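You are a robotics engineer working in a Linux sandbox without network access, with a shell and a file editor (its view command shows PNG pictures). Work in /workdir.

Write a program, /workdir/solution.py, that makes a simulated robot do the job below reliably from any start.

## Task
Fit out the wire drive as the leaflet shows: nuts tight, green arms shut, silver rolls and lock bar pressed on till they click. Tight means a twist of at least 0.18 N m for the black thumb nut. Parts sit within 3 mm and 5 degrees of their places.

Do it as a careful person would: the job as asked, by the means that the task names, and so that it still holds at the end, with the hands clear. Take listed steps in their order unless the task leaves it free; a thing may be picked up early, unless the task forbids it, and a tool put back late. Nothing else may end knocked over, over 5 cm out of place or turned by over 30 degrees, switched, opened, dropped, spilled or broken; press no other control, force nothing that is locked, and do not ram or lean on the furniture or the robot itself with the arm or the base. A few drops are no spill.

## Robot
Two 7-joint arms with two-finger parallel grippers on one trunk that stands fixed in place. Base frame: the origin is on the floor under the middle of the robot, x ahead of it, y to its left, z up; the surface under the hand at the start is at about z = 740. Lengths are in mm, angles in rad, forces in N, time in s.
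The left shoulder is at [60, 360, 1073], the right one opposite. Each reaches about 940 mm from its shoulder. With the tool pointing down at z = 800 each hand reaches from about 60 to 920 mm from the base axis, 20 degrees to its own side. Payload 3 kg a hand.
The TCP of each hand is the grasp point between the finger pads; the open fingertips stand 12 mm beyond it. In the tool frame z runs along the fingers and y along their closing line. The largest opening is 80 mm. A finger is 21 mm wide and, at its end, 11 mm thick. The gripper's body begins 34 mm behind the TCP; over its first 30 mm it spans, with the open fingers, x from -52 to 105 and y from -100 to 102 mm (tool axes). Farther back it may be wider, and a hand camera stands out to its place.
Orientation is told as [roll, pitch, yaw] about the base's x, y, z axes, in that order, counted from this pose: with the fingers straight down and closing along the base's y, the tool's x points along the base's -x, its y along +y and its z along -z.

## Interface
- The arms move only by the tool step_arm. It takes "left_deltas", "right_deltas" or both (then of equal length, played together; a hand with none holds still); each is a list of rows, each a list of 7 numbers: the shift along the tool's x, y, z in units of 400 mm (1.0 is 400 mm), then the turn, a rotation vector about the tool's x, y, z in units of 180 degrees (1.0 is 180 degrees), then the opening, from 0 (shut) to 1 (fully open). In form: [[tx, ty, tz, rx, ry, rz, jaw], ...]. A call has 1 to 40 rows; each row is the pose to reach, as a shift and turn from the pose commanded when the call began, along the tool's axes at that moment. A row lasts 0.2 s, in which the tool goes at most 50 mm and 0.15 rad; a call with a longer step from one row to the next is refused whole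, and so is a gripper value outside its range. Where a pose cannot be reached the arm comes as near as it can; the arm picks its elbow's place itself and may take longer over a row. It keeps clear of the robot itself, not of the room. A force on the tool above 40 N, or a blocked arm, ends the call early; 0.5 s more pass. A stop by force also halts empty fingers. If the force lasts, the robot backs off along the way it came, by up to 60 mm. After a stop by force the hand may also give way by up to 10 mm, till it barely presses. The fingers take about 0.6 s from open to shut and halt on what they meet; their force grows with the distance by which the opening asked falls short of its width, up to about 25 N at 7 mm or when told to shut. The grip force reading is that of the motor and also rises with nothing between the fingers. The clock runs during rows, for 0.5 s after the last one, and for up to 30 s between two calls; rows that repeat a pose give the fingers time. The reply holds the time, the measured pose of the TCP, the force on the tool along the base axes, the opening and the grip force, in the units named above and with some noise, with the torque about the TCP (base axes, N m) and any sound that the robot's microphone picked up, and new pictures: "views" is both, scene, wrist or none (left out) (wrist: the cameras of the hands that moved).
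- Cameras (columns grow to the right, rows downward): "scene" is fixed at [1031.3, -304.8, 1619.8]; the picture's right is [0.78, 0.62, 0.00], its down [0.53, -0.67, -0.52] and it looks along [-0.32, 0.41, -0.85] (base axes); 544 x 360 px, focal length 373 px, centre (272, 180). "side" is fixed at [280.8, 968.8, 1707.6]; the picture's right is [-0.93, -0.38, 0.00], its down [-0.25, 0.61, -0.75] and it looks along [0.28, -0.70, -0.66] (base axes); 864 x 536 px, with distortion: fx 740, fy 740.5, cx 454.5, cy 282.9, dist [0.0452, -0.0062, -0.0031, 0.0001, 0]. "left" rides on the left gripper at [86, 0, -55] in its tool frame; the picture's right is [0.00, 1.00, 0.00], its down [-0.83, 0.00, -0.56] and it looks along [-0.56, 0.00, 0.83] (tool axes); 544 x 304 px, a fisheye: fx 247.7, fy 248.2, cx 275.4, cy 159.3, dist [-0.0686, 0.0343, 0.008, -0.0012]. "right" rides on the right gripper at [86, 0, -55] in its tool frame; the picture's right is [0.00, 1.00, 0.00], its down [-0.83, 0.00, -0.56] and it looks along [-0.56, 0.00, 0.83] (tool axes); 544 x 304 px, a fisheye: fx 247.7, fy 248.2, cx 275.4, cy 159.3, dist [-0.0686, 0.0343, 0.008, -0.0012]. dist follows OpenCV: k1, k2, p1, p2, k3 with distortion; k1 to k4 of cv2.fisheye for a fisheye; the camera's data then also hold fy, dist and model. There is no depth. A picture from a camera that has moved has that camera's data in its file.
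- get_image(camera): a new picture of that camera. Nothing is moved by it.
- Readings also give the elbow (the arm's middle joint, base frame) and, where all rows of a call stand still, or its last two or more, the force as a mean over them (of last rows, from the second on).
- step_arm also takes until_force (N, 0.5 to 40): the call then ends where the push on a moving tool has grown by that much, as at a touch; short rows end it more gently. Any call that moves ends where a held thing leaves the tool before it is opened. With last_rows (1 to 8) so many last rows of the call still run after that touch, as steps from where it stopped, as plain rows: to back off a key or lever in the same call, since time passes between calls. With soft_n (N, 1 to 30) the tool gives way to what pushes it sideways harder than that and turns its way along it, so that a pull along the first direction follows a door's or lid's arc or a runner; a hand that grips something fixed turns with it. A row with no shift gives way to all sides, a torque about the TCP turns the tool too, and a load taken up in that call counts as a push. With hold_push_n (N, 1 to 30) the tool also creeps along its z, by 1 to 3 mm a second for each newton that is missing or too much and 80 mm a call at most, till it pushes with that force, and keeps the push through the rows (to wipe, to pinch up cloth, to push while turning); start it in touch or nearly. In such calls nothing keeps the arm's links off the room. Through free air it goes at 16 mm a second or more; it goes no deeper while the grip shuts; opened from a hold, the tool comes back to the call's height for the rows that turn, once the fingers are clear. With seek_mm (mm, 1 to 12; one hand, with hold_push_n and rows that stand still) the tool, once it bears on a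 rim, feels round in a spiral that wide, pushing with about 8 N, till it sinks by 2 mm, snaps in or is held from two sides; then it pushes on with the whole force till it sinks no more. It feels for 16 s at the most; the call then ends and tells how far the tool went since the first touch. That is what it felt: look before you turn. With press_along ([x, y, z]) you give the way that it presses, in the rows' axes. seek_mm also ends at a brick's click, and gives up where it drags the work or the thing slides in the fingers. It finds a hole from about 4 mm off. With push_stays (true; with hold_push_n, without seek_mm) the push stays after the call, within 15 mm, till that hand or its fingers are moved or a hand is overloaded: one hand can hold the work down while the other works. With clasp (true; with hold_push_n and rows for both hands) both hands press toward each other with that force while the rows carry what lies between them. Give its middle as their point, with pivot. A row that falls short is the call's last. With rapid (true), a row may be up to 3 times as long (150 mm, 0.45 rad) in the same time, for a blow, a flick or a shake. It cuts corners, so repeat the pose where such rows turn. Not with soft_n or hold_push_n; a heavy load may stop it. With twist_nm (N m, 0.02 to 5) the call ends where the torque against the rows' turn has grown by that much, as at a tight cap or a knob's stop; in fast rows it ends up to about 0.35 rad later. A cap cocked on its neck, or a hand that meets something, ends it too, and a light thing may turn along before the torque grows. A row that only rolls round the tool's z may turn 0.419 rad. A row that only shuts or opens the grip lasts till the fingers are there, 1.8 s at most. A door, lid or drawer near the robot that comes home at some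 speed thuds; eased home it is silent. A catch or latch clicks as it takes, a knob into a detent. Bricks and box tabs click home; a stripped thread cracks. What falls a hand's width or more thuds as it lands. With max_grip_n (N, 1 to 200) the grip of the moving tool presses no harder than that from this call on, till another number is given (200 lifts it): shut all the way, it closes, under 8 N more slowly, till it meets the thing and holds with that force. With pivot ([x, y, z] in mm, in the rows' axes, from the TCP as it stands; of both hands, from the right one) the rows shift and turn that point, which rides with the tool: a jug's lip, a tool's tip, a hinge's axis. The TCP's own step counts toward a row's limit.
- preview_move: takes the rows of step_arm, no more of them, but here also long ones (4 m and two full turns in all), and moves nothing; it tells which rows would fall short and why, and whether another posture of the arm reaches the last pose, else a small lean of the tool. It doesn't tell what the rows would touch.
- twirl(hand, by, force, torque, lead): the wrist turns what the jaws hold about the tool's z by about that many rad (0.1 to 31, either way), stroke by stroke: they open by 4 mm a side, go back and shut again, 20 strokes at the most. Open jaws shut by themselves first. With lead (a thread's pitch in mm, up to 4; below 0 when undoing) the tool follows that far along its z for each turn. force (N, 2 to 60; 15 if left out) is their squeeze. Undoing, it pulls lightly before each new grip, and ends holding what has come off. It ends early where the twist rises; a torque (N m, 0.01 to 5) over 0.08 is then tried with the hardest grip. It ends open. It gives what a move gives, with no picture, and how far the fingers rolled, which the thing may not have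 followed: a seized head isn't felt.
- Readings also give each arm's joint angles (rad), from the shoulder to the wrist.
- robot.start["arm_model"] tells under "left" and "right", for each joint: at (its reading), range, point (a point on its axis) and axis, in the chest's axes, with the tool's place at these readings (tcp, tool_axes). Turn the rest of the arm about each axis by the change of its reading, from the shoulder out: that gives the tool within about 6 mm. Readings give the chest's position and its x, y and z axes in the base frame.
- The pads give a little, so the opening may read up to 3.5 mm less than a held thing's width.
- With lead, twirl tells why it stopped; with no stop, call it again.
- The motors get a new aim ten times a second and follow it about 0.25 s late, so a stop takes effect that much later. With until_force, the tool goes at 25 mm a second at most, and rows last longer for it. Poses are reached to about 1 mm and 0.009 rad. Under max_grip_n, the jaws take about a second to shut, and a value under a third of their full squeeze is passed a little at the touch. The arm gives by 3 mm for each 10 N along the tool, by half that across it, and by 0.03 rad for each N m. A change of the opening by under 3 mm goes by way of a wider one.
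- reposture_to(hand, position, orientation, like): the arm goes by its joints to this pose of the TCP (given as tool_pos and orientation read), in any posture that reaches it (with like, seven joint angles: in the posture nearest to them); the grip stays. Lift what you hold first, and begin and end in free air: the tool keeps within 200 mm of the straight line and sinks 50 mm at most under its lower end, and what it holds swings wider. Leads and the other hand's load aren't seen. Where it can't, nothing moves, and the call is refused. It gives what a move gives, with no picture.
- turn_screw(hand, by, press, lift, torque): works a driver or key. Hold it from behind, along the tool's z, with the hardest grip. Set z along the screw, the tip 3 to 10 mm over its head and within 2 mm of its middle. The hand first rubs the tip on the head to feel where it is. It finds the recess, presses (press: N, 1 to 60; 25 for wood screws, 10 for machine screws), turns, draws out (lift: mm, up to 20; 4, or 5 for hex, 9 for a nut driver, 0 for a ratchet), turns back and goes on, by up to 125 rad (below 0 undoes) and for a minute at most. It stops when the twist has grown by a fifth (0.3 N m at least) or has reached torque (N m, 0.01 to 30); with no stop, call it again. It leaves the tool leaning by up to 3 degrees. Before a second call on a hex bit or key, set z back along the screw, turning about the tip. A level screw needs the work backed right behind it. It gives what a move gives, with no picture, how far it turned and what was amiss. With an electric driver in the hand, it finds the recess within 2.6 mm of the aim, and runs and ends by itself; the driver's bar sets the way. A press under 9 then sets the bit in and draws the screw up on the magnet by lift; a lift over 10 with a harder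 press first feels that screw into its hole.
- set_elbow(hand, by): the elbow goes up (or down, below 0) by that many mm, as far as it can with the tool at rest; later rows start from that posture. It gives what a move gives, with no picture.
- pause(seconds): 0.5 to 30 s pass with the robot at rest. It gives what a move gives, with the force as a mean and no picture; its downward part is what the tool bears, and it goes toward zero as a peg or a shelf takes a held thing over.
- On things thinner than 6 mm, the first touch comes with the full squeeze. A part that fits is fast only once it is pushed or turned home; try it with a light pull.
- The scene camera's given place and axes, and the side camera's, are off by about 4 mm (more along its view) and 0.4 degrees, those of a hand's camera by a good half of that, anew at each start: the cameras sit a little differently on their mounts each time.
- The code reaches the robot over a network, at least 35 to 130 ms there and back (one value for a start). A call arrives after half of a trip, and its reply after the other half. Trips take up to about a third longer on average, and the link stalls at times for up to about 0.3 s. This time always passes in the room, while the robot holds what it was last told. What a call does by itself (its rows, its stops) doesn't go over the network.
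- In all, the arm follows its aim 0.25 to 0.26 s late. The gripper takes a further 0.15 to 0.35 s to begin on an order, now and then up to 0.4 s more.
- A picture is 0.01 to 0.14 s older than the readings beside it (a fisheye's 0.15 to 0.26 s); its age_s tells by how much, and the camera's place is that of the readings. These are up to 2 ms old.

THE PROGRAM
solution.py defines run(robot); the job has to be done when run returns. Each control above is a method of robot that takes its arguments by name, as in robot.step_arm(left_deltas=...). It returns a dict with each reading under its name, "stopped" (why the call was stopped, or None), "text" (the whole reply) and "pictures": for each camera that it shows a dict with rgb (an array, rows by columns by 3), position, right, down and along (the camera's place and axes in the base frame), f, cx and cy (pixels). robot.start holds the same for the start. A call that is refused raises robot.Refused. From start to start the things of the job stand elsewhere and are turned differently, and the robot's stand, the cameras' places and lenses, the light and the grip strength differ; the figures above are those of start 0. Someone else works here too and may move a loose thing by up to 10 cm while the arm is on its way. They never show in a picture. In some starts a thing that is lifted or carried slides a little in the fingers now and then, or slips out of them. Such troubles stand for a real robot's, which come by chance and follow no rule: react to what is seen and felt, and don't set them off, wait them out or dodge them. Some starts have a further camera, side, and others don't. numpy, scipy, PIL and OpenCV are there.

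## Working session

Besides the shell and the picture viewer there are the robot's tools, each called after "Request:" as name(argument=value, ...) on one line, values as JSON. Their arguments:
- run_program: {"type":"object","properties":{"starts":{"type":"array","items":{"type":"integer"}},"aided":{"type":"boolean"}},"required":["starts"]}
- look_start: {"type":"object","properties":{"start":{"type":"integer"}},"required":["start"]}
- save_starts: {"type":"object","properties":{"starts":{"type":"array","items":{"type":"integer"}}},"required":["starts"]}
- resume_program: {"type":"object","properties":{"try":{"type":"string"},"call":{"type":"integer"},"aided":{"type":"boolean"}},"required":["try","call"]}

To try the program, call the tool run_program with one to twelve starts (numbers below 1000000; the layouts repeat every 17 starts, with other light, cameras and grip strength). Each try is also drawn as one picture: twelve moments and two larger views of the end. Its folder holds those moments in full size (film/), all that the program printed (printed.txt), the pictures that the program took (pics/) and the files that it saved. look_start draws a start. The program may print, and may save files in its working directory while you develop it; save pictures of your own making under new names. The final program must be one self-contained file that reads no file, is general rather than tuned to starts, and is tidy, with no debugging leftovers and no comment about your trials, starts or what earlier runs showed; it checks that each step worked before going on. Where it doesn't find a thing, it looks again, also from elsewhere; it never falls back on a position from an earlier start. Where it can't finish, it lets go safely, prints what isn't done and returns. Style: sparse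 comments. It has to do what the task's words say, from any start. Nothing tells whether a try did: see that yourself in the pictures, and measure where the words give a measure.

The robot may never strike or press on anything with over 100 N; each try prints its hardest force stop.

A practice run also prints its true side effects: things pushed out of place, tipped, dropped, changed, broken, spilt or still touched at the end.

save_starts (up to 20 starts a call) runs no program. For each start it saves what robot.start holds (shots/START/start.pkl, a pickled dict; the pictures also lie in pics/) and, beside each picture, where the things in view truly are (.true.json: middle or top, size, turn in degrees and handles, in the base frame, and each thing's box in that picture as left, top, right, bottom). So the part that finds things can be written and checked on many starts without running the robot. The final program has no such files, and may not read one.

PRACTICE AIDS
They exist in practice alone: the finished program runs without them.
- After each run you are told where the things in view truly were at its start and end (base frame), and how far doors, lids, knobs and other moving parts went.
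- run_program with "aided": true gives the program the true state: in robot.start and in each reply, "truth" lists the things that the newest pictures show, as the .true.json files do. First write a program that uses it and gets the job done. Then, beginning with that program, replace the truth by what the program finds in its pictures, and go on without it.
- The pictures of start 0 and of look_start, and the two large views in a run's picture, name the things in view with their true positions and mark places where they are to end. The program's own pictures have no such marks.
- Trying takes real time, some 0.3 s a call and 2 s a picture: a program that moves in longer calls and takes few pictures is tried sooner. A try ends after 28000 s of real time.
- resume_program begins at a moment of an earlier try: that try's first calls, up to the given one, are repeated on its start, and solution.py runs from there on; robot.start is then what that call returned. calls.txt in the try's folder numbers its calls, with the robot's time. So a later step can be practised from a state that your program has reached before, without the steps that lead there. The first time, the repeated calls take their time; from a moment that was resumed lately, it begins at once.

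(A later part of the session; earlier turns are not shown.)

View /workdir/v/left0.png

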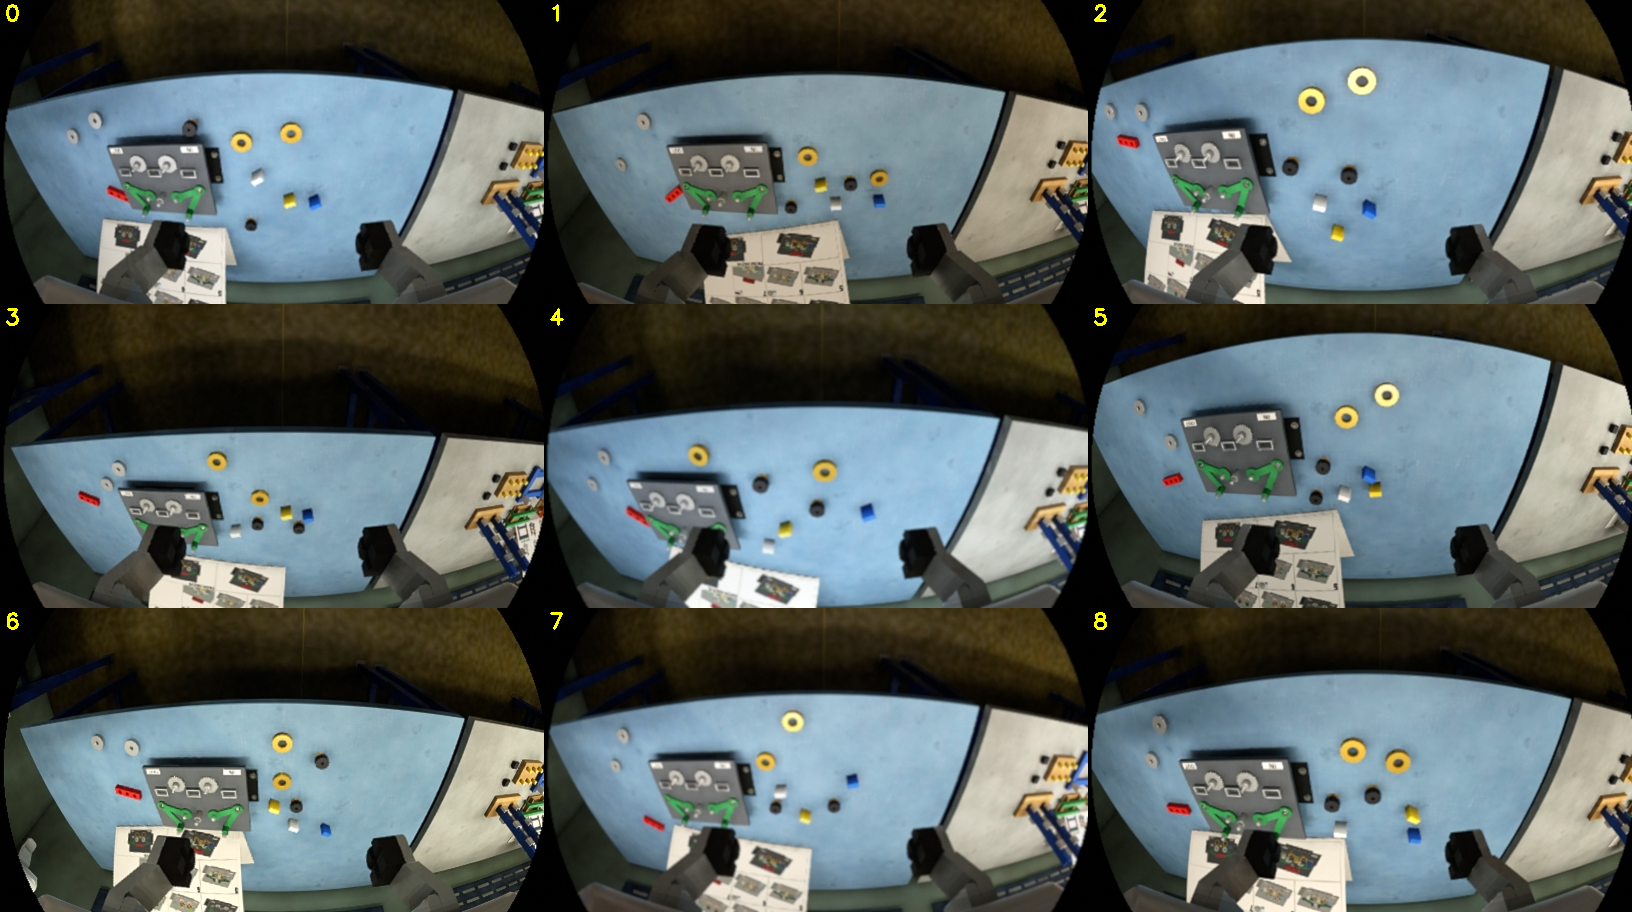

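```bash
cd /workdir && ls -la && cat cam.py vt.py geo.py geo4.py lib2.py && ls runs shots/0 shots/0/pics
```

```text
total 88
drwxr-xr-x  7 agent agent 4096 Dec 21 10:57 .
drwxr-xr-x 22 root  root  4096 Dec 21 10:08 ..
-rw-r--r--  1 agent agent 1356 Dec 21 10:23 G.pkl
-rw-r--r--  1 agent agent 1440 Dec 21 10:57 G2.pkl
-rw-r--r--  1 agent agent 1422 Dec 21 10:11 cam.py
-rw-r--r--  1 agent agent 6999 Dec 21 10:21 geo.py
-rw-r--r--  1 agent agent 1465 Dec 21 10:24 geo2.py
-rw-r--r--  1 agent agent 1175 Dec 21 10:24 geo3.py
-rw-r--r--  1 agent agent 1043 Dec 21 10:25 geo4.py
-rw-r--r--  1 agent agent 1176 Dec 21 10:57 geo5.py
-rw-r--r--  1 agent agent 1276 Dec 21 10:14 lib0.py
-rw-r--r--  1 agent agent 2266 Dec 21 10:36 lib1.py
-rw-r--r--  1 agent agent 3103 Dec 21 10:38 lib2.py
drwxr-xr-x  2 agent agent 4096 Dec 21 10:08 pics
drwxr-xr-x 12 agent agent 4096 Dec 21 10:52 runs
drwxr-xr-x 19 agent agent 4096 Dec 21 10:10 shots
-rw-r--r--  1 agent agent 5233 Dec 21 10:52 solution.py
drwxr-xr-x  3 agent agent 4096 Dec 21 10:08 start0
drwxr-xr-x  2 agent agent 4096 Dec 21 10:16 v
-rw-r--r--  1 agent agent 1011 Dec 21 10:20 vt.py
import numpy as np, cv2
def project(c,P):
    P=np.asarray(P,float)
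    d=P-np.asarray(c['position'])
    x,y,z=d@np.asarray(c['right']),d@np.asarray(c['down']),d@np.asarray(c['along'])
    fx=c['f'];fy=c.get('fy',fx)
    if c.get('model')=='fisheye':
        r=np.hypot(x,y)+1e-9; th=np.arctan2(r,z); k=c['dist']; t2=th*th
        td=th*(1+t2*(k[0]+t2*(k[1]+t2*(k[2]+t2*k[3]))))
        a,b=x/r*td,y/r*td
    else:
        a,b=x/z,y/z
        if 'dist' in c:
            k1,k2,p1,p2,k3=c['dist']; r2=a*a+b*b; g=1+r2*(k1+r2*(k2+r2*k3))
            a,b=a*g+2*p1*a*b+p2*(r2+2*a*a), b*g+p1*(r2+2*b*b)+2*p2*a*b
    return np.stack([fx*a+c['cx'],fy*b+c['cy']],-1)
def ray(c,uv):
    uv=np.asarray(uv,float).reshape(-1,1,2)
    K=np.array([[c['f'],0,c['cx']],[0,c.get('fy',c['f']),c['cy']],[0,0,1]])
    if c.get('model')=='fisheye': n=cv2.fisheye.undistortPoints(uv,K,np.asarray(c['dist'],float))
    else: n=cv2.undistortPoints(uv,K,np.asarray(c.get('dist',[0]*5),float))
    n=n.reshape(-1,2)
    d=n[:,:1]*np.asarray(c['right'])+n[:,1:]*np.asarray(c['down'])+np.asarray(c['along'])
    return d/np.linalg.norm(d,axis=1,keepdims=True)
def tri(obs):
    A=np.zeros((3,3));b=np.zeros(3)
    for c,uv in obs:
        d=ray(c,uv)[0];M=np.eye(3)-np.outer(d,d);A+=M;b+=M@np.asarray(c['position'])
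    return np.linalg.solve(A,b)
def onz(c,uv,z):
    d=ray(c,uv);p=np.asarray(c['position'])
    return p+d*((z-p[2])/d[:,2])[:,None]
import pickle,cv2,numpy as np
from cam import *
def L(k,run='004_start0',pre='drv'):
    o=pickle.load(open(f'runs/{run}/{pre}{k}.pkl','rb'))
    c=list(o['pictures'].values())[0];c['pose']=o.get('pose');c['hand']=list(o['pictures'])[0]
    return c
def ortho(c,x0,x1,y0,y1,z,s=4,grid=10):
    Y,X=np.meshgrid(np.arange(y1,y0,-1/s),np.arange(x1,x0,-1/s))
    uv=project(c,np.stack([X,Y,X*0+z],-1)).astype(np.float32)
    im=cv2.remap(c['rgb'],uv[...,0],uv[...,1],cv2.INTER_CUBIC)
    if grid:
        for x in range(int(np.ceil(x0/grid))*grid,int(x1),grid):
            r=int((x1-x)*s);cv2.putText(im,str(x),(0,r+4),0,0.35,(255,255,0),1)
            for y in range(int(np.ceil(y0/grid))*grid,int(y1),grid):
                q=int((y1-y)*s);cv2.circle(im,(q,r),1,(255,0,255),-1)
        for y in range(int(np.ceil(y0/grid))*grid,int(y1),grid):
            cv2.putText(im,str(y),(int((y1-y)*s)-10,10),0,0.35,(255,255,0),1)
    return im
def save(n,im): cv2.imwrite(f'v/{n}.png',np.ascontiguousarray(im[...,::-1]))
from vt import *
from scipy.spatial.transform import Rotation as Rot
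from scipy.optimize import least_squares
from scipy.ndimage import map_coordinates
def cyl(x,y,r,z0,z1,n=24):
    a=np.arange(n)*2*np.pi/n
    return (np.stack([x+r*np.cos(a),y+r*np.sin(a)],1),z0,z1)
def box(x,y,sx,sy,z0,z1,yaw=0):
    c,s=np.cos(yaw),np.sin(yaw)
    q=np.array([[1,-1],[1,1],[-1,1],[-1,-1]])*[sx/2,sy/2]
    return (q@np.array([[c,s],[-s,c]])+[x,y],z0,z1)
def planes(S):
    V,z0,z1=S;e=np.roll(V,-1,0)-V;n=np.stack([e[:,1],-e[:,0],0*e[:,0]],1);n/=np.linalg.norm(n,axis=1,keepdims=True)
    d=(n[:,:2]*V).sum(1)
    return np.vstack([n,[0,0,1],[0,0,-1]]),np.r_[d,z1,-z0]
def hidden(P,eye,solids,m=0.25):
    out=np.zeros(len(P),bool)
    for S in solids:
        n,d=planes(S);a=P@n.T-(d-m);b=(eye-P)@n.T
        with np.errstate(all='ignore'): t=-a/b
        lo=np.where(b<0,t,0).max(1);hi=np.where(b>0,t,1).min(1)
        out|=(lo<hi)
    return out
def samples(S,eye,kinds,step=2.0):
    V,z0,z1=S;n,d=planes(S);front=(n@eye>d)[:-2];N=len(V);out=[]
    for i in range(N):
        j=(i+1)%N;m=max(1,int(np.linalg.norm(V[j]-V[i])/step))
        for f in (np.arange(m)+.5)/m:
            if 't' in kinds: out.append((i,j,f,1,0))
            if 'b' in kinds and front[i]: out.append((i,j,f,0,0))
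        if 's' in kinds and front[i]!=front[i-1]:
            m=max(1,int((z1-z0)/step))
            for f in (np.arange(m)+.5)/m: out.append((i,i,0,f,1))
    return np.array(out).reshape(-1,5)
def pts(S,sm):
    V,z0,z1=S;i=sm[:,0].astype(int);j=sm[:,1].astype(int)
    P=np.c_[V[i]+(V[j]-V[i])*sm[:,2:3],z0+(z1-z0)*sm[:,3]]
    T=np.c_[V[j]-V[i],sm[:,4]]
    return P,T/np.linalg.norm(T,axis=1,keepdims=True)
def corr(c,x):
    c=dict(c);A=np.array([c['right'],c['down'],c['along']]).T
    Rt=c['pose'][1]
    c['position']=c['position']+Rt@x[:3]
    A=Rot.from_rotvec(Rt@x[3:]/200).as_matrix()@A
    c['right'],c['down'],c['along']=A.T
    return c
def edges(img,uv,nr,W):
    s=np.arange(-W-1,W+1.01,.5);tn=np.stack([-nr[:,1],nr[:,0]],1)
    prof=0
    for o in (-1,0,1):
        q=(uv+o*tn)[:,None]+nr[:,None]*s[None,:,None]
        prof=prof+cv2.remap(img,q[...,0].astype(np.float32),q[...,1].astype(np.float32),cv2.INTER_CUBIC)
    g=np.linalg.norm(prof[:,2:]-prof[:,:-2],axis=2)/3;s=s[1:-1]
    pk=(g[:,1:-1]>=g[:,2:])&(g[:,1:-1]>g[:,:-2])
    sc=np.sqrt(g[:,1:-1])*pk*np.exp(-(s[1:-1]/W)**2)
    k=sc.argmax(1)+1;r=np.arange(len(k));a,b,c=g[r,k-1],g[r,k],g[r,k+1]
    off=s[k]+.5*np.clip(.5*(a-c)/(a-2*b+c-1e-9),-.5,.5)
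    return off,b*(sc.max(1)>0)
def fingers(c,uv):
    return (uv[:,1]>205)&(np.abs(np.abs(uv[:,0]-c['cx'])-135)<70)|(uv[:,1]>285)|(uv[:,1]<3)|(np.hypot(uv[:,0]-c['cx'],uv[:,1]-c['cy'])>255)
def fit(views,model,G,free,Ws,show=None):
    cal={'left':G.setdefault('_l',np.zeros(6)),'right':G.setdefault('_r',np.zeros(6))}
    usecal='cal' in free;free=[f for f in free if f!='cal']
    for W in Ws:
        M=model(G);obs=[]
        for c in views:
            cc=corr(c,cal[c['hand']]);eye=cc['position'];img=cv2.GaussianBlur(c['rgb'].astype(np.float32),(0,0),.6 if W<4 else 1)
            o=[]
            for k,(S,kinds) in enumerate(M):
                sm=samples(S,eye,kinds.replace('n',''))
                if not len(sm): continue
                P,T=pts(S,sm);uv=project(cc,P);t=project(cc,P+T*.5)-uv;t/=np.linalg.norm(t,axis=1,keepdims=True)
                ok=~hidden(P,eye,[s for q,(s,kk) in enumerate(M) if 'n' not in kk and q!=k])&~fingers(c,uv)
                if not ok.any(): continue
                nr=np.stack([t[:,1],-t[:,0]],1)[ok];uv=uv[ok];off,g=edges(img,uv,nr,W)
                w=np.clip((g-3)/15,0,1)
                o.append((k,sm[ok],uv+nr*off[:,None],nr,w))
            obs.append(o)
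        def res(x):
            g=dict(G);g.update(zip(free,x));M=model(g);r=[]
            cl={'left':x[-12:-6],'right':x[-6:]} if usecal else cal
            for c,o in zip(views,obs):
                if not o: continue
                cc=corr(c,cl[c['hand']])
                P=np.vstack([pts(M[k][0],sm)[0] for k,sm,*_ in o]);q,nr,w=[np.concatenate([a[i] for a in o]) for i in (2,3,4)]
                r.append(((project(cc,P)-q)*nr).sum(1)*w)
            return np.r_[np.concatenate(r),(x-x0)*.02]
        x0=np.array([G[f] for f in free]+(list(cal['left'])+list(cal['right']) if usecal else []),float)
        s=least_squares(res,x0,loss='cauchy',f_scale=W/5,max_nfev=6)
        G.update(zip(free,s.x))
        if usecal: cal['left'][:]=s.x[-12:-6];cal['right'][:]=s.x[-6:]
        print(W,len(s.fun),np.median(np.abs(s.fun)).round(3),cal['left'].round(2),cal['right'].round(2))
    print({k:round(float(G[k]),2) for k in free})
def draw(c,model,G,z=3):
    cc=corr(c,G['_l' if c['hand']=='left' else '_r']);M=model(G)
    im=cv2.resize(c['rgb'],None,fx=z,fy=z,interpolation=cv2.INTER_CUBIC)
    for k,(S,kinds) in enumerate(M):
        sm=samples(S,cc['position'],kinds,1.)
        if not len(sm): continue
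        P,T=pts(S,sm);ok=~hidden(P,cc['position'],[s for q,(s,kk) in enumerate(M) if 'n' not in kk and q!=k])
        for u in (project(cc,P[ok])+.5)*z-.5: cv2.circle(im,tuple(int(a*16) for a in u),12,(255,0,255),-1,cv2.LINE_AA,4)
    return im[::-1,::-1]
G0=dict(X=760,Y=50,Z=776,p0=-103,p1=75,pw=112,lu=-94,lv=86,lsu=12,lsv=34,gu=-66,gv=36,gr=19.5,gh=6,hr=7.5,hh=18,sr=3,sh=34,ku=-46,kv=80,ksu=18.5,ksv=31,kh=10,kiu=13,kiv=25,
 pv=92,pr=12,ah=6,ru=21,rv=34,rr=14.5,qr=4,qh=18,hu=62,hv=57,nr=7,nh=26,mr=4,mh=40,cu=19,cr=8,ch=26,dr=4,dh=40,aw=16,bw=14)
def drive(g):
    X,Y,Z=g['X'],g['Y'],g['Z'];M=[]
    M.append((box(X+(g['p0']+g['p1'])/2,Y,g['p1']-g['p0'],2*g['pw'],Z-10,Z),'t'))
    for s in (1,-1):
        M.append((box(X+g['lu'],Y+s*g['lv'],g['lsu'],g['lsv'],Z,Z+.1),'tn'))
        x,y=X+g['gu'],Y+s*g['gv']
        M+=[(cyl(x,y,g['gr'],Z,Z+g['gh']),'t'),(cyl(x,y,g['hr'],Z+g['gh'],Z+g['hh']),'tsb'),(cyl(x,y,g['sr'],Z+g['hh'],Z+g['sh'],16),'ts')]
        A=Z+g['ah']
        p=np.array([X,Y+s*g['pv']]);r=np.array([X+g['ru'],Y+s*g['rv']]);h=np.array([X+g['hu'],Y+s*g['hv']])
        M+=[(cyl(*p,g['pr'],Z,A+.3),'t'),(cyl(*r,g['rr'],Z,A+.3),'t'),(cyl(*r,g['qr'],A,Z+g['qh'],16),'ts'),(cyl(*h,g['nr'],Z,Z+g['nh']),'ts'),(cyl(*h,g['mr'],Z+g['nh'],Z+g['mh'],16),'ts')]
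        for e,w in ((r,g['aw']),(h,g['bw'])):
            d=e-p;M.append((box(*(p+d/2),np.linalg.norm(d),w,Z,A+.3,np.arctan2(d[1],d[0])),'t'))
    for s in (1,0,-1):
        M+=[(box(X+g['ku'],Y+s*g['kv'],g['ksu'],g['ksv'],Z,Z+g['kh']),'t'),(box(X+g['ku'],Y+s*g['kv'],g['kiu'],g['kiv'],Z,Z+g['kh']+.01),'tn')]
    M+=[(cyl(X+g['cu'],Y,g['cr'],Z,Z+g['ch']),'tsb'),(cyl(X+g['cu'],Y,g['dr'],Z+g['ch'],Z+g['dh'],16),'ts')]
    return M
if __name__=='__main__':
    views=[L(k) for k in [0,1,2,3,4,5,6,7,8,9,10,11,12,19,20,21,22]]
    G=dict(G0)
    fit(views,drive,G,['Z','p0','p1','pw','cal'],[10,8,5])
    fit(views,drive,G,[k for k in G0 if k not in('X','Y','pv')]+['cal'],[5,4,3,3,2])
    pickle.dump(G,open('G.pkl','wb'))
    save('a',np.vstack([draw(views[k],drive,G) for k in (7,9)]))
from geo import *
A0=np.array([[0,1,0],[-.8268,0,-.5626],[-.5626,0,.8268]])
def LT(k,run='004_start0'):
    c=L(k,run);p,R=c['pose'];c['position']=p+R@[86,0,-55];c['right'],c['down'],c['along']=A0@R.T
    return c
if __name__=='__main__':
    G=pickle.load(open('G.pkl','rb'))
    G.update(kv=80,ksv=31,kiv=26,ksu=19,kiu=14,Z=780,_l=np.array([1.03,1.36,-1.98,-0.54,-0.58,-0.54]),_r=np.array([2.94,-1.01,-3.7,0.56,-0.63,-0.99]))
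    views=[LT(k) for k in [0,1,2,3,4,5,6,7,8,9,10,11,12,19,20,21,22]]
    fit(views,drive,G,[k for k in G0]+['cal'],[3,2,2])
    pickle.dump(G,open('G2.pkl','wb'))
    def crop(c,P,h=45,z=7):
        u=project(c,P).astype(int);im=cv2.copyMakeBorder(c['rgb'],99,99,99,99,0)[u[1]+99-h:u[1]+99+h,u[0]+99-h:u[0]+99+h]
        return cv2.resize(im,None,fx=z,fy=z,interpolation=cv2.INTER_LANCZOS4)[::-1,::-1]
    save('a',np.vstack([np.hstack([crop(LT(9),[694,86,800]),crop(LT(10),[780,65,800]),crop(LT(13),[633,138,752])]),np.hstack([crop(LT(14),[670,233,746]),crop(LT(16),[745,261,757]),crop(LT(15),[670,233,746])])]))
import numpy as np, cv2, pickle
from scipy.spatial.transform import Rotation as Rot
np.set_printoptions(precision=2,suppress=True,linewidth=200)
R0=np.diag([-1.,1,-1])
def ori(r,p,y): return Rot.from_euler('xyz',[r,p,y]).as_matrix()@R0
SKIP=('time_s','left_','right_','chest','left joints','right joints','stops so far','stopped in')
class Hand:
    def __init__(s,robot,name):
        s.r=robot;s.n=name;s.take(robot.start,'start');s.cp,s.cR=s.p,s.R
        s.jaw=np.clip(robot.start[name+'_opening'],0,80)
    def take(s,o,tag='',gain=1):
        s.last=o;n=s.n
        s.p=np.array(o[n+'_tool_pos'],float);s.R=ori(*o[n+'_orientation'])
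        if gain==1: s.cp,s.cR=s.p,s.R
        else:
            s.cp=s.cp+gain*(s.p-s.cp);s.cR=s.cR@Rot.from_rotvec(gain*Rot.from_matrix(s.cR.T@s.R).as_rotvec()).as_matrix()
        if tag: print(f"{o['time_s']:.1f}",tag,s.p,o[n+'_orientation'],'F',o[n+'_wrist_force'],'T',o[n+'_ft_torque'],'o',o[n+'_opening'],o[n+'_gripper_force'],(o['stopped'] or '')[:90],[l for l in o['text'].split('\n') if not l.startswith(SKIP)] or '')
        return o
    def go(s,p=None,R=None,jaw=None,step=40,hold=0,tag='',turn=.13,**kw):
        p=s.cp if p is None else np.array(p,float);R=s.cR if R is None else R
        s.jaw=s.jaw if jaw is None else jaw
        d=s.cR.T@(p-s.cp);w=Rot.from_matrix(s.cR.T@R).as_rotvec()
        n=max(1,int(np.ceil(max(np.linalg.norm(d)/step,np.linalg.norm(w)/turn))))
        f=np.arange(1,n+1)/n
        if step>=20 and n>1: f=np.r_[f[:-1],1-.4/n,1-.1/n,1]
        rows=[[*(d*k/400),*(w*k/np.pi),s.jaw/80] for k in f]
        rows+= [rows[-1]]*hold
        o=s.r.step_arm(**{s.n+'_deltas':[[float(x) for x in r] for r in rows]},**kw)
        s.cp,s.cR=p,R
        off=np.linalg.norm(np.array(o[s.n+'_tool_pos'])-p)
        return s.take(o,tag or ('!!' if off>3 else ''),1 if o['stopped'] or off>3 or 'hold_push_n' in kw or 'soft_n' in kw else .3)
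    def by(s,dz,**kw): return s.go(s.cp+[0,0,dz],**kw)
    def pic(s,name):
        o=s.go(hold=1,views='wrist')
        o['pose']=(s.p,s.R)
        pickle.dump(o,open(name+'.pkl','wb'))
        return o
    def truth(s,name):
        o=s.r.get_image(camera='scene')
        r=[t for t in o['truth'] if name in t['name']]
        print('   truth',[(t['centre'],t.get('yaw'),t.get('tilt'),t.get('now')) for t in r])
        return r
    def pick(s,x,y,z,yaw,w,name,pitch=0):
        R=ori(0,pitch,yaw)
        s.go([s.cp[0],s.cp[1],max(s.cp[2],860)])
        if pitch: s.go([x-120,y,860],R)
        s.go([x,y,z+50],R,jaw=w+14)
        s.pic(name+'_pre')
        s.go([x,y,z+8]);s.go([x,y,z],step=3,until_force=8,tag='down')
        s.go(jaw=0,hold=2,tag='grip')
        s.go([x,y,z+60],tag='lift')
        s.pic(name+'_held')
    def put(s,x,y,z,w):
        s.go([x,y,z+60]);s.go([x,y,z+6]);s.go([x,y,z-3],step=3,until_force=3,tag='put');s.go(jaw=w+14,hold=2);s.by(60)
    def insert(s,x,y,z0,z1,yaw,name,f=5):
        R=ori(0,0,yaw)
        s.go([s.cp[0],s.cp[1],865]);s.go([x,y,865],R);s.go([x,y,z0],tag='above')
        s.pic(name+'_over')
        s.go([x,y,z1],step=3,until_force=f,tag='ins')
runs:
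002_start0
003_start0
004_start0
005_start0
006_start0
007_start10
008_start10
009_start0
010_start0
011_start0

shots/0:
pics
start.pkl

shots/0/pics:
000_left.json
000_left.png
000_left.true.json
000_right.json
000_right.png
000_right.true.json
000_scene.json
000_scene.png
000_scene.true.json
000_side.json
000_side.png
000_side.true.json
```

View /workdir/start0/pics/000_scene.png

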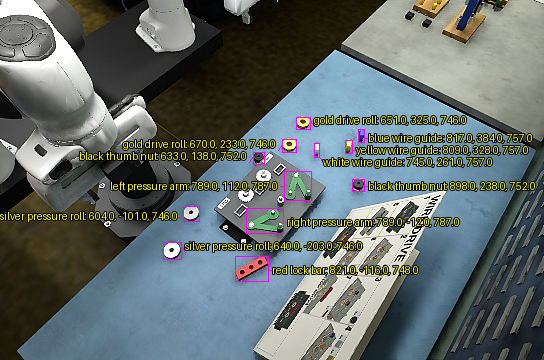

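View /workdir/start0/pics/000_left.png

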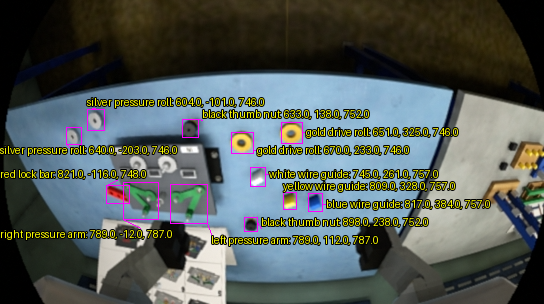

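View /workdir/start0/pics/000_right.png

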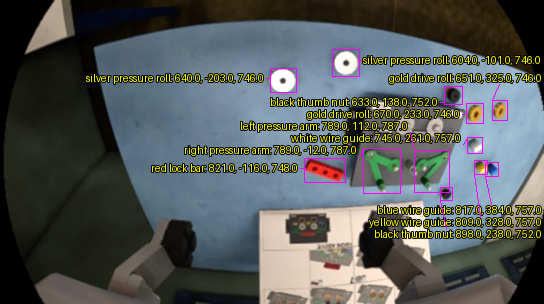

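```bash
cd /workdir && cat solution.py | sed -n '55,200p'; python3 -c "
import pickle,json
o=pickle.load(open('shots/0/start.pkl','rb'))
for k,v in o.items():
    if k=='pictures':
        for n,c in v.items(): print(n,{a:(b.shape if a=='rgb' else b) for a,b in c.items()})
    elif k=='text': print(k,len(v))
    else: print(k,v)
print(open('shots/0/pics/000_scene.true.json').read())
G=pickle.load(open('G2.pkl','rb'));print({k:(round(float(v),2) if not hasattr(v,'shape') or v.shape==() else v) for k,v in G.items()})
"
```

```text
    def insert(s,x,y,z0,z1,yaw,name,f=5):
        R=ori(0,0,yaw)
        s.go([s.cp[0],s.cp[1],865]);s.go([x,y,865],R);s.go([x,y,z0],tag='above')
        s.pic(name+'_over')
        s.go([x,y,z1],step=3,until_force=f,tag='ins')
def run(robot):
    L=Hand(robot,'left');Rr=Hand(robot,'right')
    Rr.go([450,-450,1000])
    L.go([600,280,900])
    for n,(x,y,yaw),ty in [('blue',(817,384,-59),130)]:
        L.pick(x,y,769,np.radians(yaw),12,n)
        for dx,dy,seek in [(1.5,0,0),(0,1.5,0),(2.5,0,0),(0,2.5,0),(2.5,2,1)]:
            L.go([L.cp[0],L.cp[1],840]);L.go([715+dx,ty+dy,840],ori(0,0,-np.pi/2));L.go([715+dx,ty+dy,822]);L.go([715+dx,ty+dy,800],step=3,until_force=4,tag=f'ins {dx} {dy}')
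            if seek: L.go(hold=2,hold_push_n=8,seek_mm=5,tag='seek')
            else: L.go(hold=6,hold_push_n=8,tag='push')
            L.truth(n)
        L.go(jaw=26,hold=2,tag='open');L.by(50);L.truth(n)
    for s in (1,-1):
        piv=np.array([760,50+s*92])
        def h(a):
            a=np.radians(a);c,q=np.cos(a),np.sin(a)
            u,v=-24.5,-56
            t=np.array([56,-24.5])/61.1*15.5
            u,v=u+t[0],v+t[1]
            return np.r_[piv+[u*c-v*q,s*(u*q+v*c)],803]
        R=ori(0,-0.17 if s<0 else 0,-0.3)
        L.go([770,h(50)[1],860],R,jaw=0)
        L.go([*h(50)[:2],830])
        L.go(h(50),tag='at pin')
        for a in [45,38,28,18,13,9,6,4,2,0,-2,-4,-6]:
            L.go(h(a),hold=3,tag=f'arm {a}')
            if np.linalg.norm(L.last['left_wrist_force'])>14: break
        L.go(h(8));L.by(50);L.truth('arm')
    L.go(R=ori(0,0,0))
    L.pick(604,-101,755,0.5,40,'silver0')
    L.insert(735.4,86,818,795,0,'silver0')
    for f in (5,10,15,20,25,30):
        L.go(hold=4,hold_push_n=f,tag=f'push {f}');L.truth('silver')
    L.go(jaw=48,hold=2,tag='open');L.by(50);L.truth('silver')
    L.go([600,300,900])
    Rr.go([650,-200,900])
    Rr.pick(821,-116,754,np.radians(-112+180),22,'bar')
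    Rr.go([600,-100,860]);Rr.go([600,50,860],ori(0,0,np.pi/2));Rr.put(600,50,754,22)
    Rr.go([500,-300,950])
    t=L.truth('bar')[0]
    L.go([600,150,880],ori(0,0,-np.pi/2))
    L.pick(*t['centre'][:2],755,-np.pi/2,22,'bar2')
    L.insert(778.9,50,838,810,-np.pi/2,'bar2')
    for f in (5,10,15,20,25,30):
        L.go(hold=4,hold_push_n=f,tag=f'push {f}');L.truth('bar')
    L.go(jaw=36,hold=2,tag='open');L.by(50);L.truth('bar')
stopped None
text 703
time_s 0.0
left_tool_pos [523.1, 293.9, 1090.5]
left_orientation [0.0, 0.0, 0.0]
left_wrist_force [0.1, -0.2, -0.7]
left_ft_torque [-0.02, -0.01, 0.0]
left_opening 80.0
left_gripper_force 0.0
left_joint angles [0.054, -0.255, 0.082, 2.299, 0.023, 1.096, 0.124]
left_elbow [59.5, 354.1, 1397.1]
right_tool_pos [617.5, -213.2, 1080.4]
right_orientation [0.0, 0.0, 0.0]
right_wrist_force [0.9, 0.5, -0.8]
right_ft_torque [-0.01, -0.01, 0.0]
right_opening 80.0
right_gripper_force 0.1
right_joint angles [0.169, 0.08, 0.089, 1.946, -0.009, 1.117, 0.264]
right_elbow [164.1, -334.9, 1381.6]
chest position [-0.1, -0.0, 1073.0]
chest axes [[1.0, 0.0, 0.0], [0.0, 1.0, 0.0], [0.0, 0.0, 1.0]]
scene {'position': array([1031.3, -304.8, 1619.8]), 'right': array([0.7848, 0.6198, 0.    ]), 'down': array([ 0.5289, -0.6697, -0.5213]), 'along': array([-0.3231,  0.4091, -0.8534]), 'f': 373.4, 'cx': 272.0, 'cy': 180.0, 'age_s': 0.106, 'rgb': (360, 544, 3)}
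right {'position': array([ 531. , -213.1, 1135.4]), 'right': array([1.6e-03, 1.0e+00, 7.0e-04]), 'down': array([ 0.8267, -0.0017,  0.5627]), 'along': array([ 5.627e-01, -3.000e-04, -8.267e-01]), 'f': 247.7, 'cx': 275.4, 'cy': 159.3, 'fy': 248.2, 'dist': array([-0.0686,  0.0343,  0.008 , -0.0012]), 'model': 'fisheye', 'age_s': 0.218, 'rgb': (304, 544, 3)}
left {'position': array([ 437.3,  292.9, 1144.3]), 'right': array([1.6e-03, 1.0e+00, 9.0e-04]), 'down': array([ 0.8268, -0.0019,  0.5626]), 'along': array([ 5.626e-01, -2.000e-04, -8.268e-01]), 'f': 247.7, 'cx': 275.4, 'cy': 159.3, 'fy': 248.2, 'dist': array([-0.0686,  0.0343,  0.008 , -0.0012]), 'model': 'fisheye', 'age_s': 0.181, 'rgb': (304, 544, 3)}
side {'position': array([ 280.8,  968.8, 1707.6]), 'right': array([-0.9255, -0.3787,  0.    ]), 'down': array([-0.2495,  0.6097, -0.7523]), 'along': array([ 0.2849, -0.6963, -0.6588]), 'f': 740.0, 'cx': 454.5, 'cy': 282.9, 'fy': 740.5, 'dist': array([ 0.0452, -0.0062, -0.0031,  0.0001,  0.    ]), 'model': 'radial', 'age_s': 0.112, 'rgb': (536, 864, 3)}
arm_model {'left': {'at': [0.05445, -0.25482, 0.08203, 2.2993, 0.02339, 1.09642, 0.12322], 'range': [[-2.86234, 2.86234], [-1.72788, 1.72788], [-2.86234, 2.86234], [0.10472, 3.03687], [-2.86234, 2.86234], [-0.57596, 3.12414], [-3.64774, 2.07694]], 'point': [[60.0, 360.0, 0.0], [60.0, 360.0, 0.0], [-19.5, 364.3, 305.8], [59.6, 353.3, 326.5], [435.7, 304.7, 224.5], [435.7, 304.7, 224.5], [523.1, 293.9, 117.5]], 'axis': [[0.0, 0.0, -1.0], [0.0545, 0.9985, 0.0], [0.2517, -0.0137, -0.9677], [0.1335, 0.9908, 0.0207], [-0.8828, 0.1094, 0.4568], [0.123, 0.9924, -0.0001], [-0.0001, 0.0001, 1.0]], 'slides': [False, False, False, False, False, False, False], 'tcp': [523.1, 293.9, 17.5], 'tool_axes': [[-1.0, 0.0, -0.0001], [0.0, 1.0, -0.0001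], [0.0001, -0.0001, -1.0]]}, 'right': {'at': [0.17, 0.07976, 0.08971, 1.94517, -0.00803, 1.11701, 0.26285], 'range': [[-2.86234, 2.86234], [-1.72788, 1.72788], [-2.86234, 2.86234], [0.10472, 3.03687], [-2.86234, 2.86234], [-0.57596, 3.12414], [-3.64774, 2.07694]], 'point': [[60.0, -360.0, 0.0], [60.0, -360.0, 0.0], [84.8, -355.7, 315.0], [164.3, -334.6, 308.5], [532.6, -236.2, 214.3], [532.6, -236.2, 214.3], [617.6, -213.3, 107.3]], 'axis': [[0.0, 0.0, 1.0], [-0.1691, 0.9856, 0.0], [0.0784, 0.0135, 0.9968], [-0.2565, 0.9665, 0.0071], [0.8679, 0.2336, -0.4383], [-0.2599, 0.9657, 0.0], [0.0, 0.0, -1.0]], 'slides': [False, False, False, False, False, False, False], 'tcp': [617.6, -213.3, 7.3], 'tool_axes': [[-1.0, 0.0, 0.0], [0.0, 1.0, 0.0], [0.0, 0.0, -1.0]]}}
{"time_s": 0.0, "things": [{"name": "gold drive roll", "centre": [670.0, 233.0, 746.0], "size": [40.0, 40.0, 12.0], "yaw": -106.0, "tilt": 0, "foot_top_z": [740.0, 752.0], "box": [282, 139, 296, 152]}, {"name": "gold drive roll", "centre": [651.0, 325.0, 746.0], "size": [40.0, 40.0, 12.0], "yaw": -126.0, "tilt": 0, "foot_top_z": [740.0, 752.0], "box": [296, 117, 310, 129]}, {"name": "blue wire guide", "centre": [817.0, 384.0, 757.0], "size": [24.0, 12.0, 34.0], "yaw": -59.0, "tilt": 0, "foot_top_z": [740.0, 774.0], "box": [358, 129, 364, 142]}, {"name": "yellow wire guide", "centre": [809.0, 328.0, 757.0], "size": [24.0, 12.0, 34.0], "yaw": -64.0, "tilt": 0, "foot_top_z": [740.0, 774.0], "box": [345, 140, 352, 153]}, {"name": "white wire guide", "centre": [745.0, 261.0, 757.0], "size": [24.0, 12.0, 34.0], "yaw": -56.0, "tilt": 0, "foot_top_z": [740.0, 774.0], "box": [314, 143, 319, 157]}, {"name": "black thumb nut", "centre": [633.0, 138.0, 752.0], "size": [28.0, 28.0, 24.0], "yaw": -82.0, "tilt": 0, "foot_top_z": [740.0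, 764.0], "box": [253, 152, 264, 164]}, {"name": "silver pressure roll", "centre": [604.0, -101.0, 746.0], "size": [40.0, 40.0, 12.0], "yaw": -110.0, "tilt": 0, "foot_top_z": [740.0, 752.0], "box": [183, 206, 199, 221]}, {"name": "black thumb nut", "centre": [898.0, 238.0, 752.0], "size": [28.0, 28.0, 24.0], "yaw": -95.0, "tilt": 0, "foot_top_z": [740.0, 764.0], "box": [352, 179, 364, 191]}, {"name": "silver pressure roll", "centre": [640.0, -203.0, 746.0], "size": [40.0, 40.0, 12.0], "yaw": -99.0, "tilt": 0, "foot_top_z": [740.0, 752.0], "box": [163, 242, 181, 259]}, {"name": "red lock bar", "centre": [821.0, -116.0, 748.0], "size": [78.0, 22.0, 16.0], "yaw": -112.0, "tilt": 0, "foot_top_z": [740.0, 756.0], "box": [235, 256, 268, 281]}, {"name": "right pressure arm", "centre": [789.0, -12.0, 787.0], "handles": [[822.0, -7.0, 798.0]], "moves": "turns", "axis": [0.0, 0.0, -1.0], "pivot": [760.0, -42.0, 784.0], "now": 45.0, "shut_open": [0.0, 45.0], "box": [246, 208, 283, 233]}, {"name": "left pressure arm", "centre": [789.0, 112.0, 787.0], "handles": [[822.0, 107.0, 798.0]], "moves": "turns", "axis": [0.0, 0.0, 1.0], "pivot": [760.0, 142.0, 784.0], "now": 45.0, "shut_open": [0.0, 45.0], "box": [284, 171, 311, 200]}]}
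{'X': 760.24, 'Y': 50.05, 'Z': 779.81, 'p0': -105.01, 'p1': 79.17, 'pw': 114.44, 'lu': -94.94, 'lv': 88.28, 'lsu': 12.48, 'lsv': 34.52, 'gu': -65.58, 'gv': 35.9, 'gr': 19.57, 'gh': 6.4, 'hr': 7.64, 'hh': 17.75, 'sr': 2.83, 'sh': 32.03, 'ku': -45.16, 'kv': 77.82, 'ksu': 18.65, 'ksv': 30.69, 'kh': 9.21, 'kiu': 13.99, 'kiv': 25.9, 'pv': 91.87, 'pr': 11.97, 'ah': 5.7, 'ru': 22.07, 'rv': 35.1, 'rr': 14.97, 'qr': 3.87, 'qh': 18.93, 'hu': 61.0, 'hv': 57.2, 'nr': 7.76, 'nh': 23.58, 'mr': 4.3, 'mh': 35.56, 'cu': 18.81, 'cr': 7.86, 'ch': 23.89, 'dr': 4.23, 'dh': 37.54, 'aw': 16.01, 'bw': 13.75, '_l': array([ 1.20956735,  1.37149231, -2.1016772 , -0.52837359, -0.56105721,
       -0.51339025]), '_r': array([ 2.89428425, -0.96817823, -4.29831732,  0.67607761, -0.46012789,
       -0.97909089])}
```

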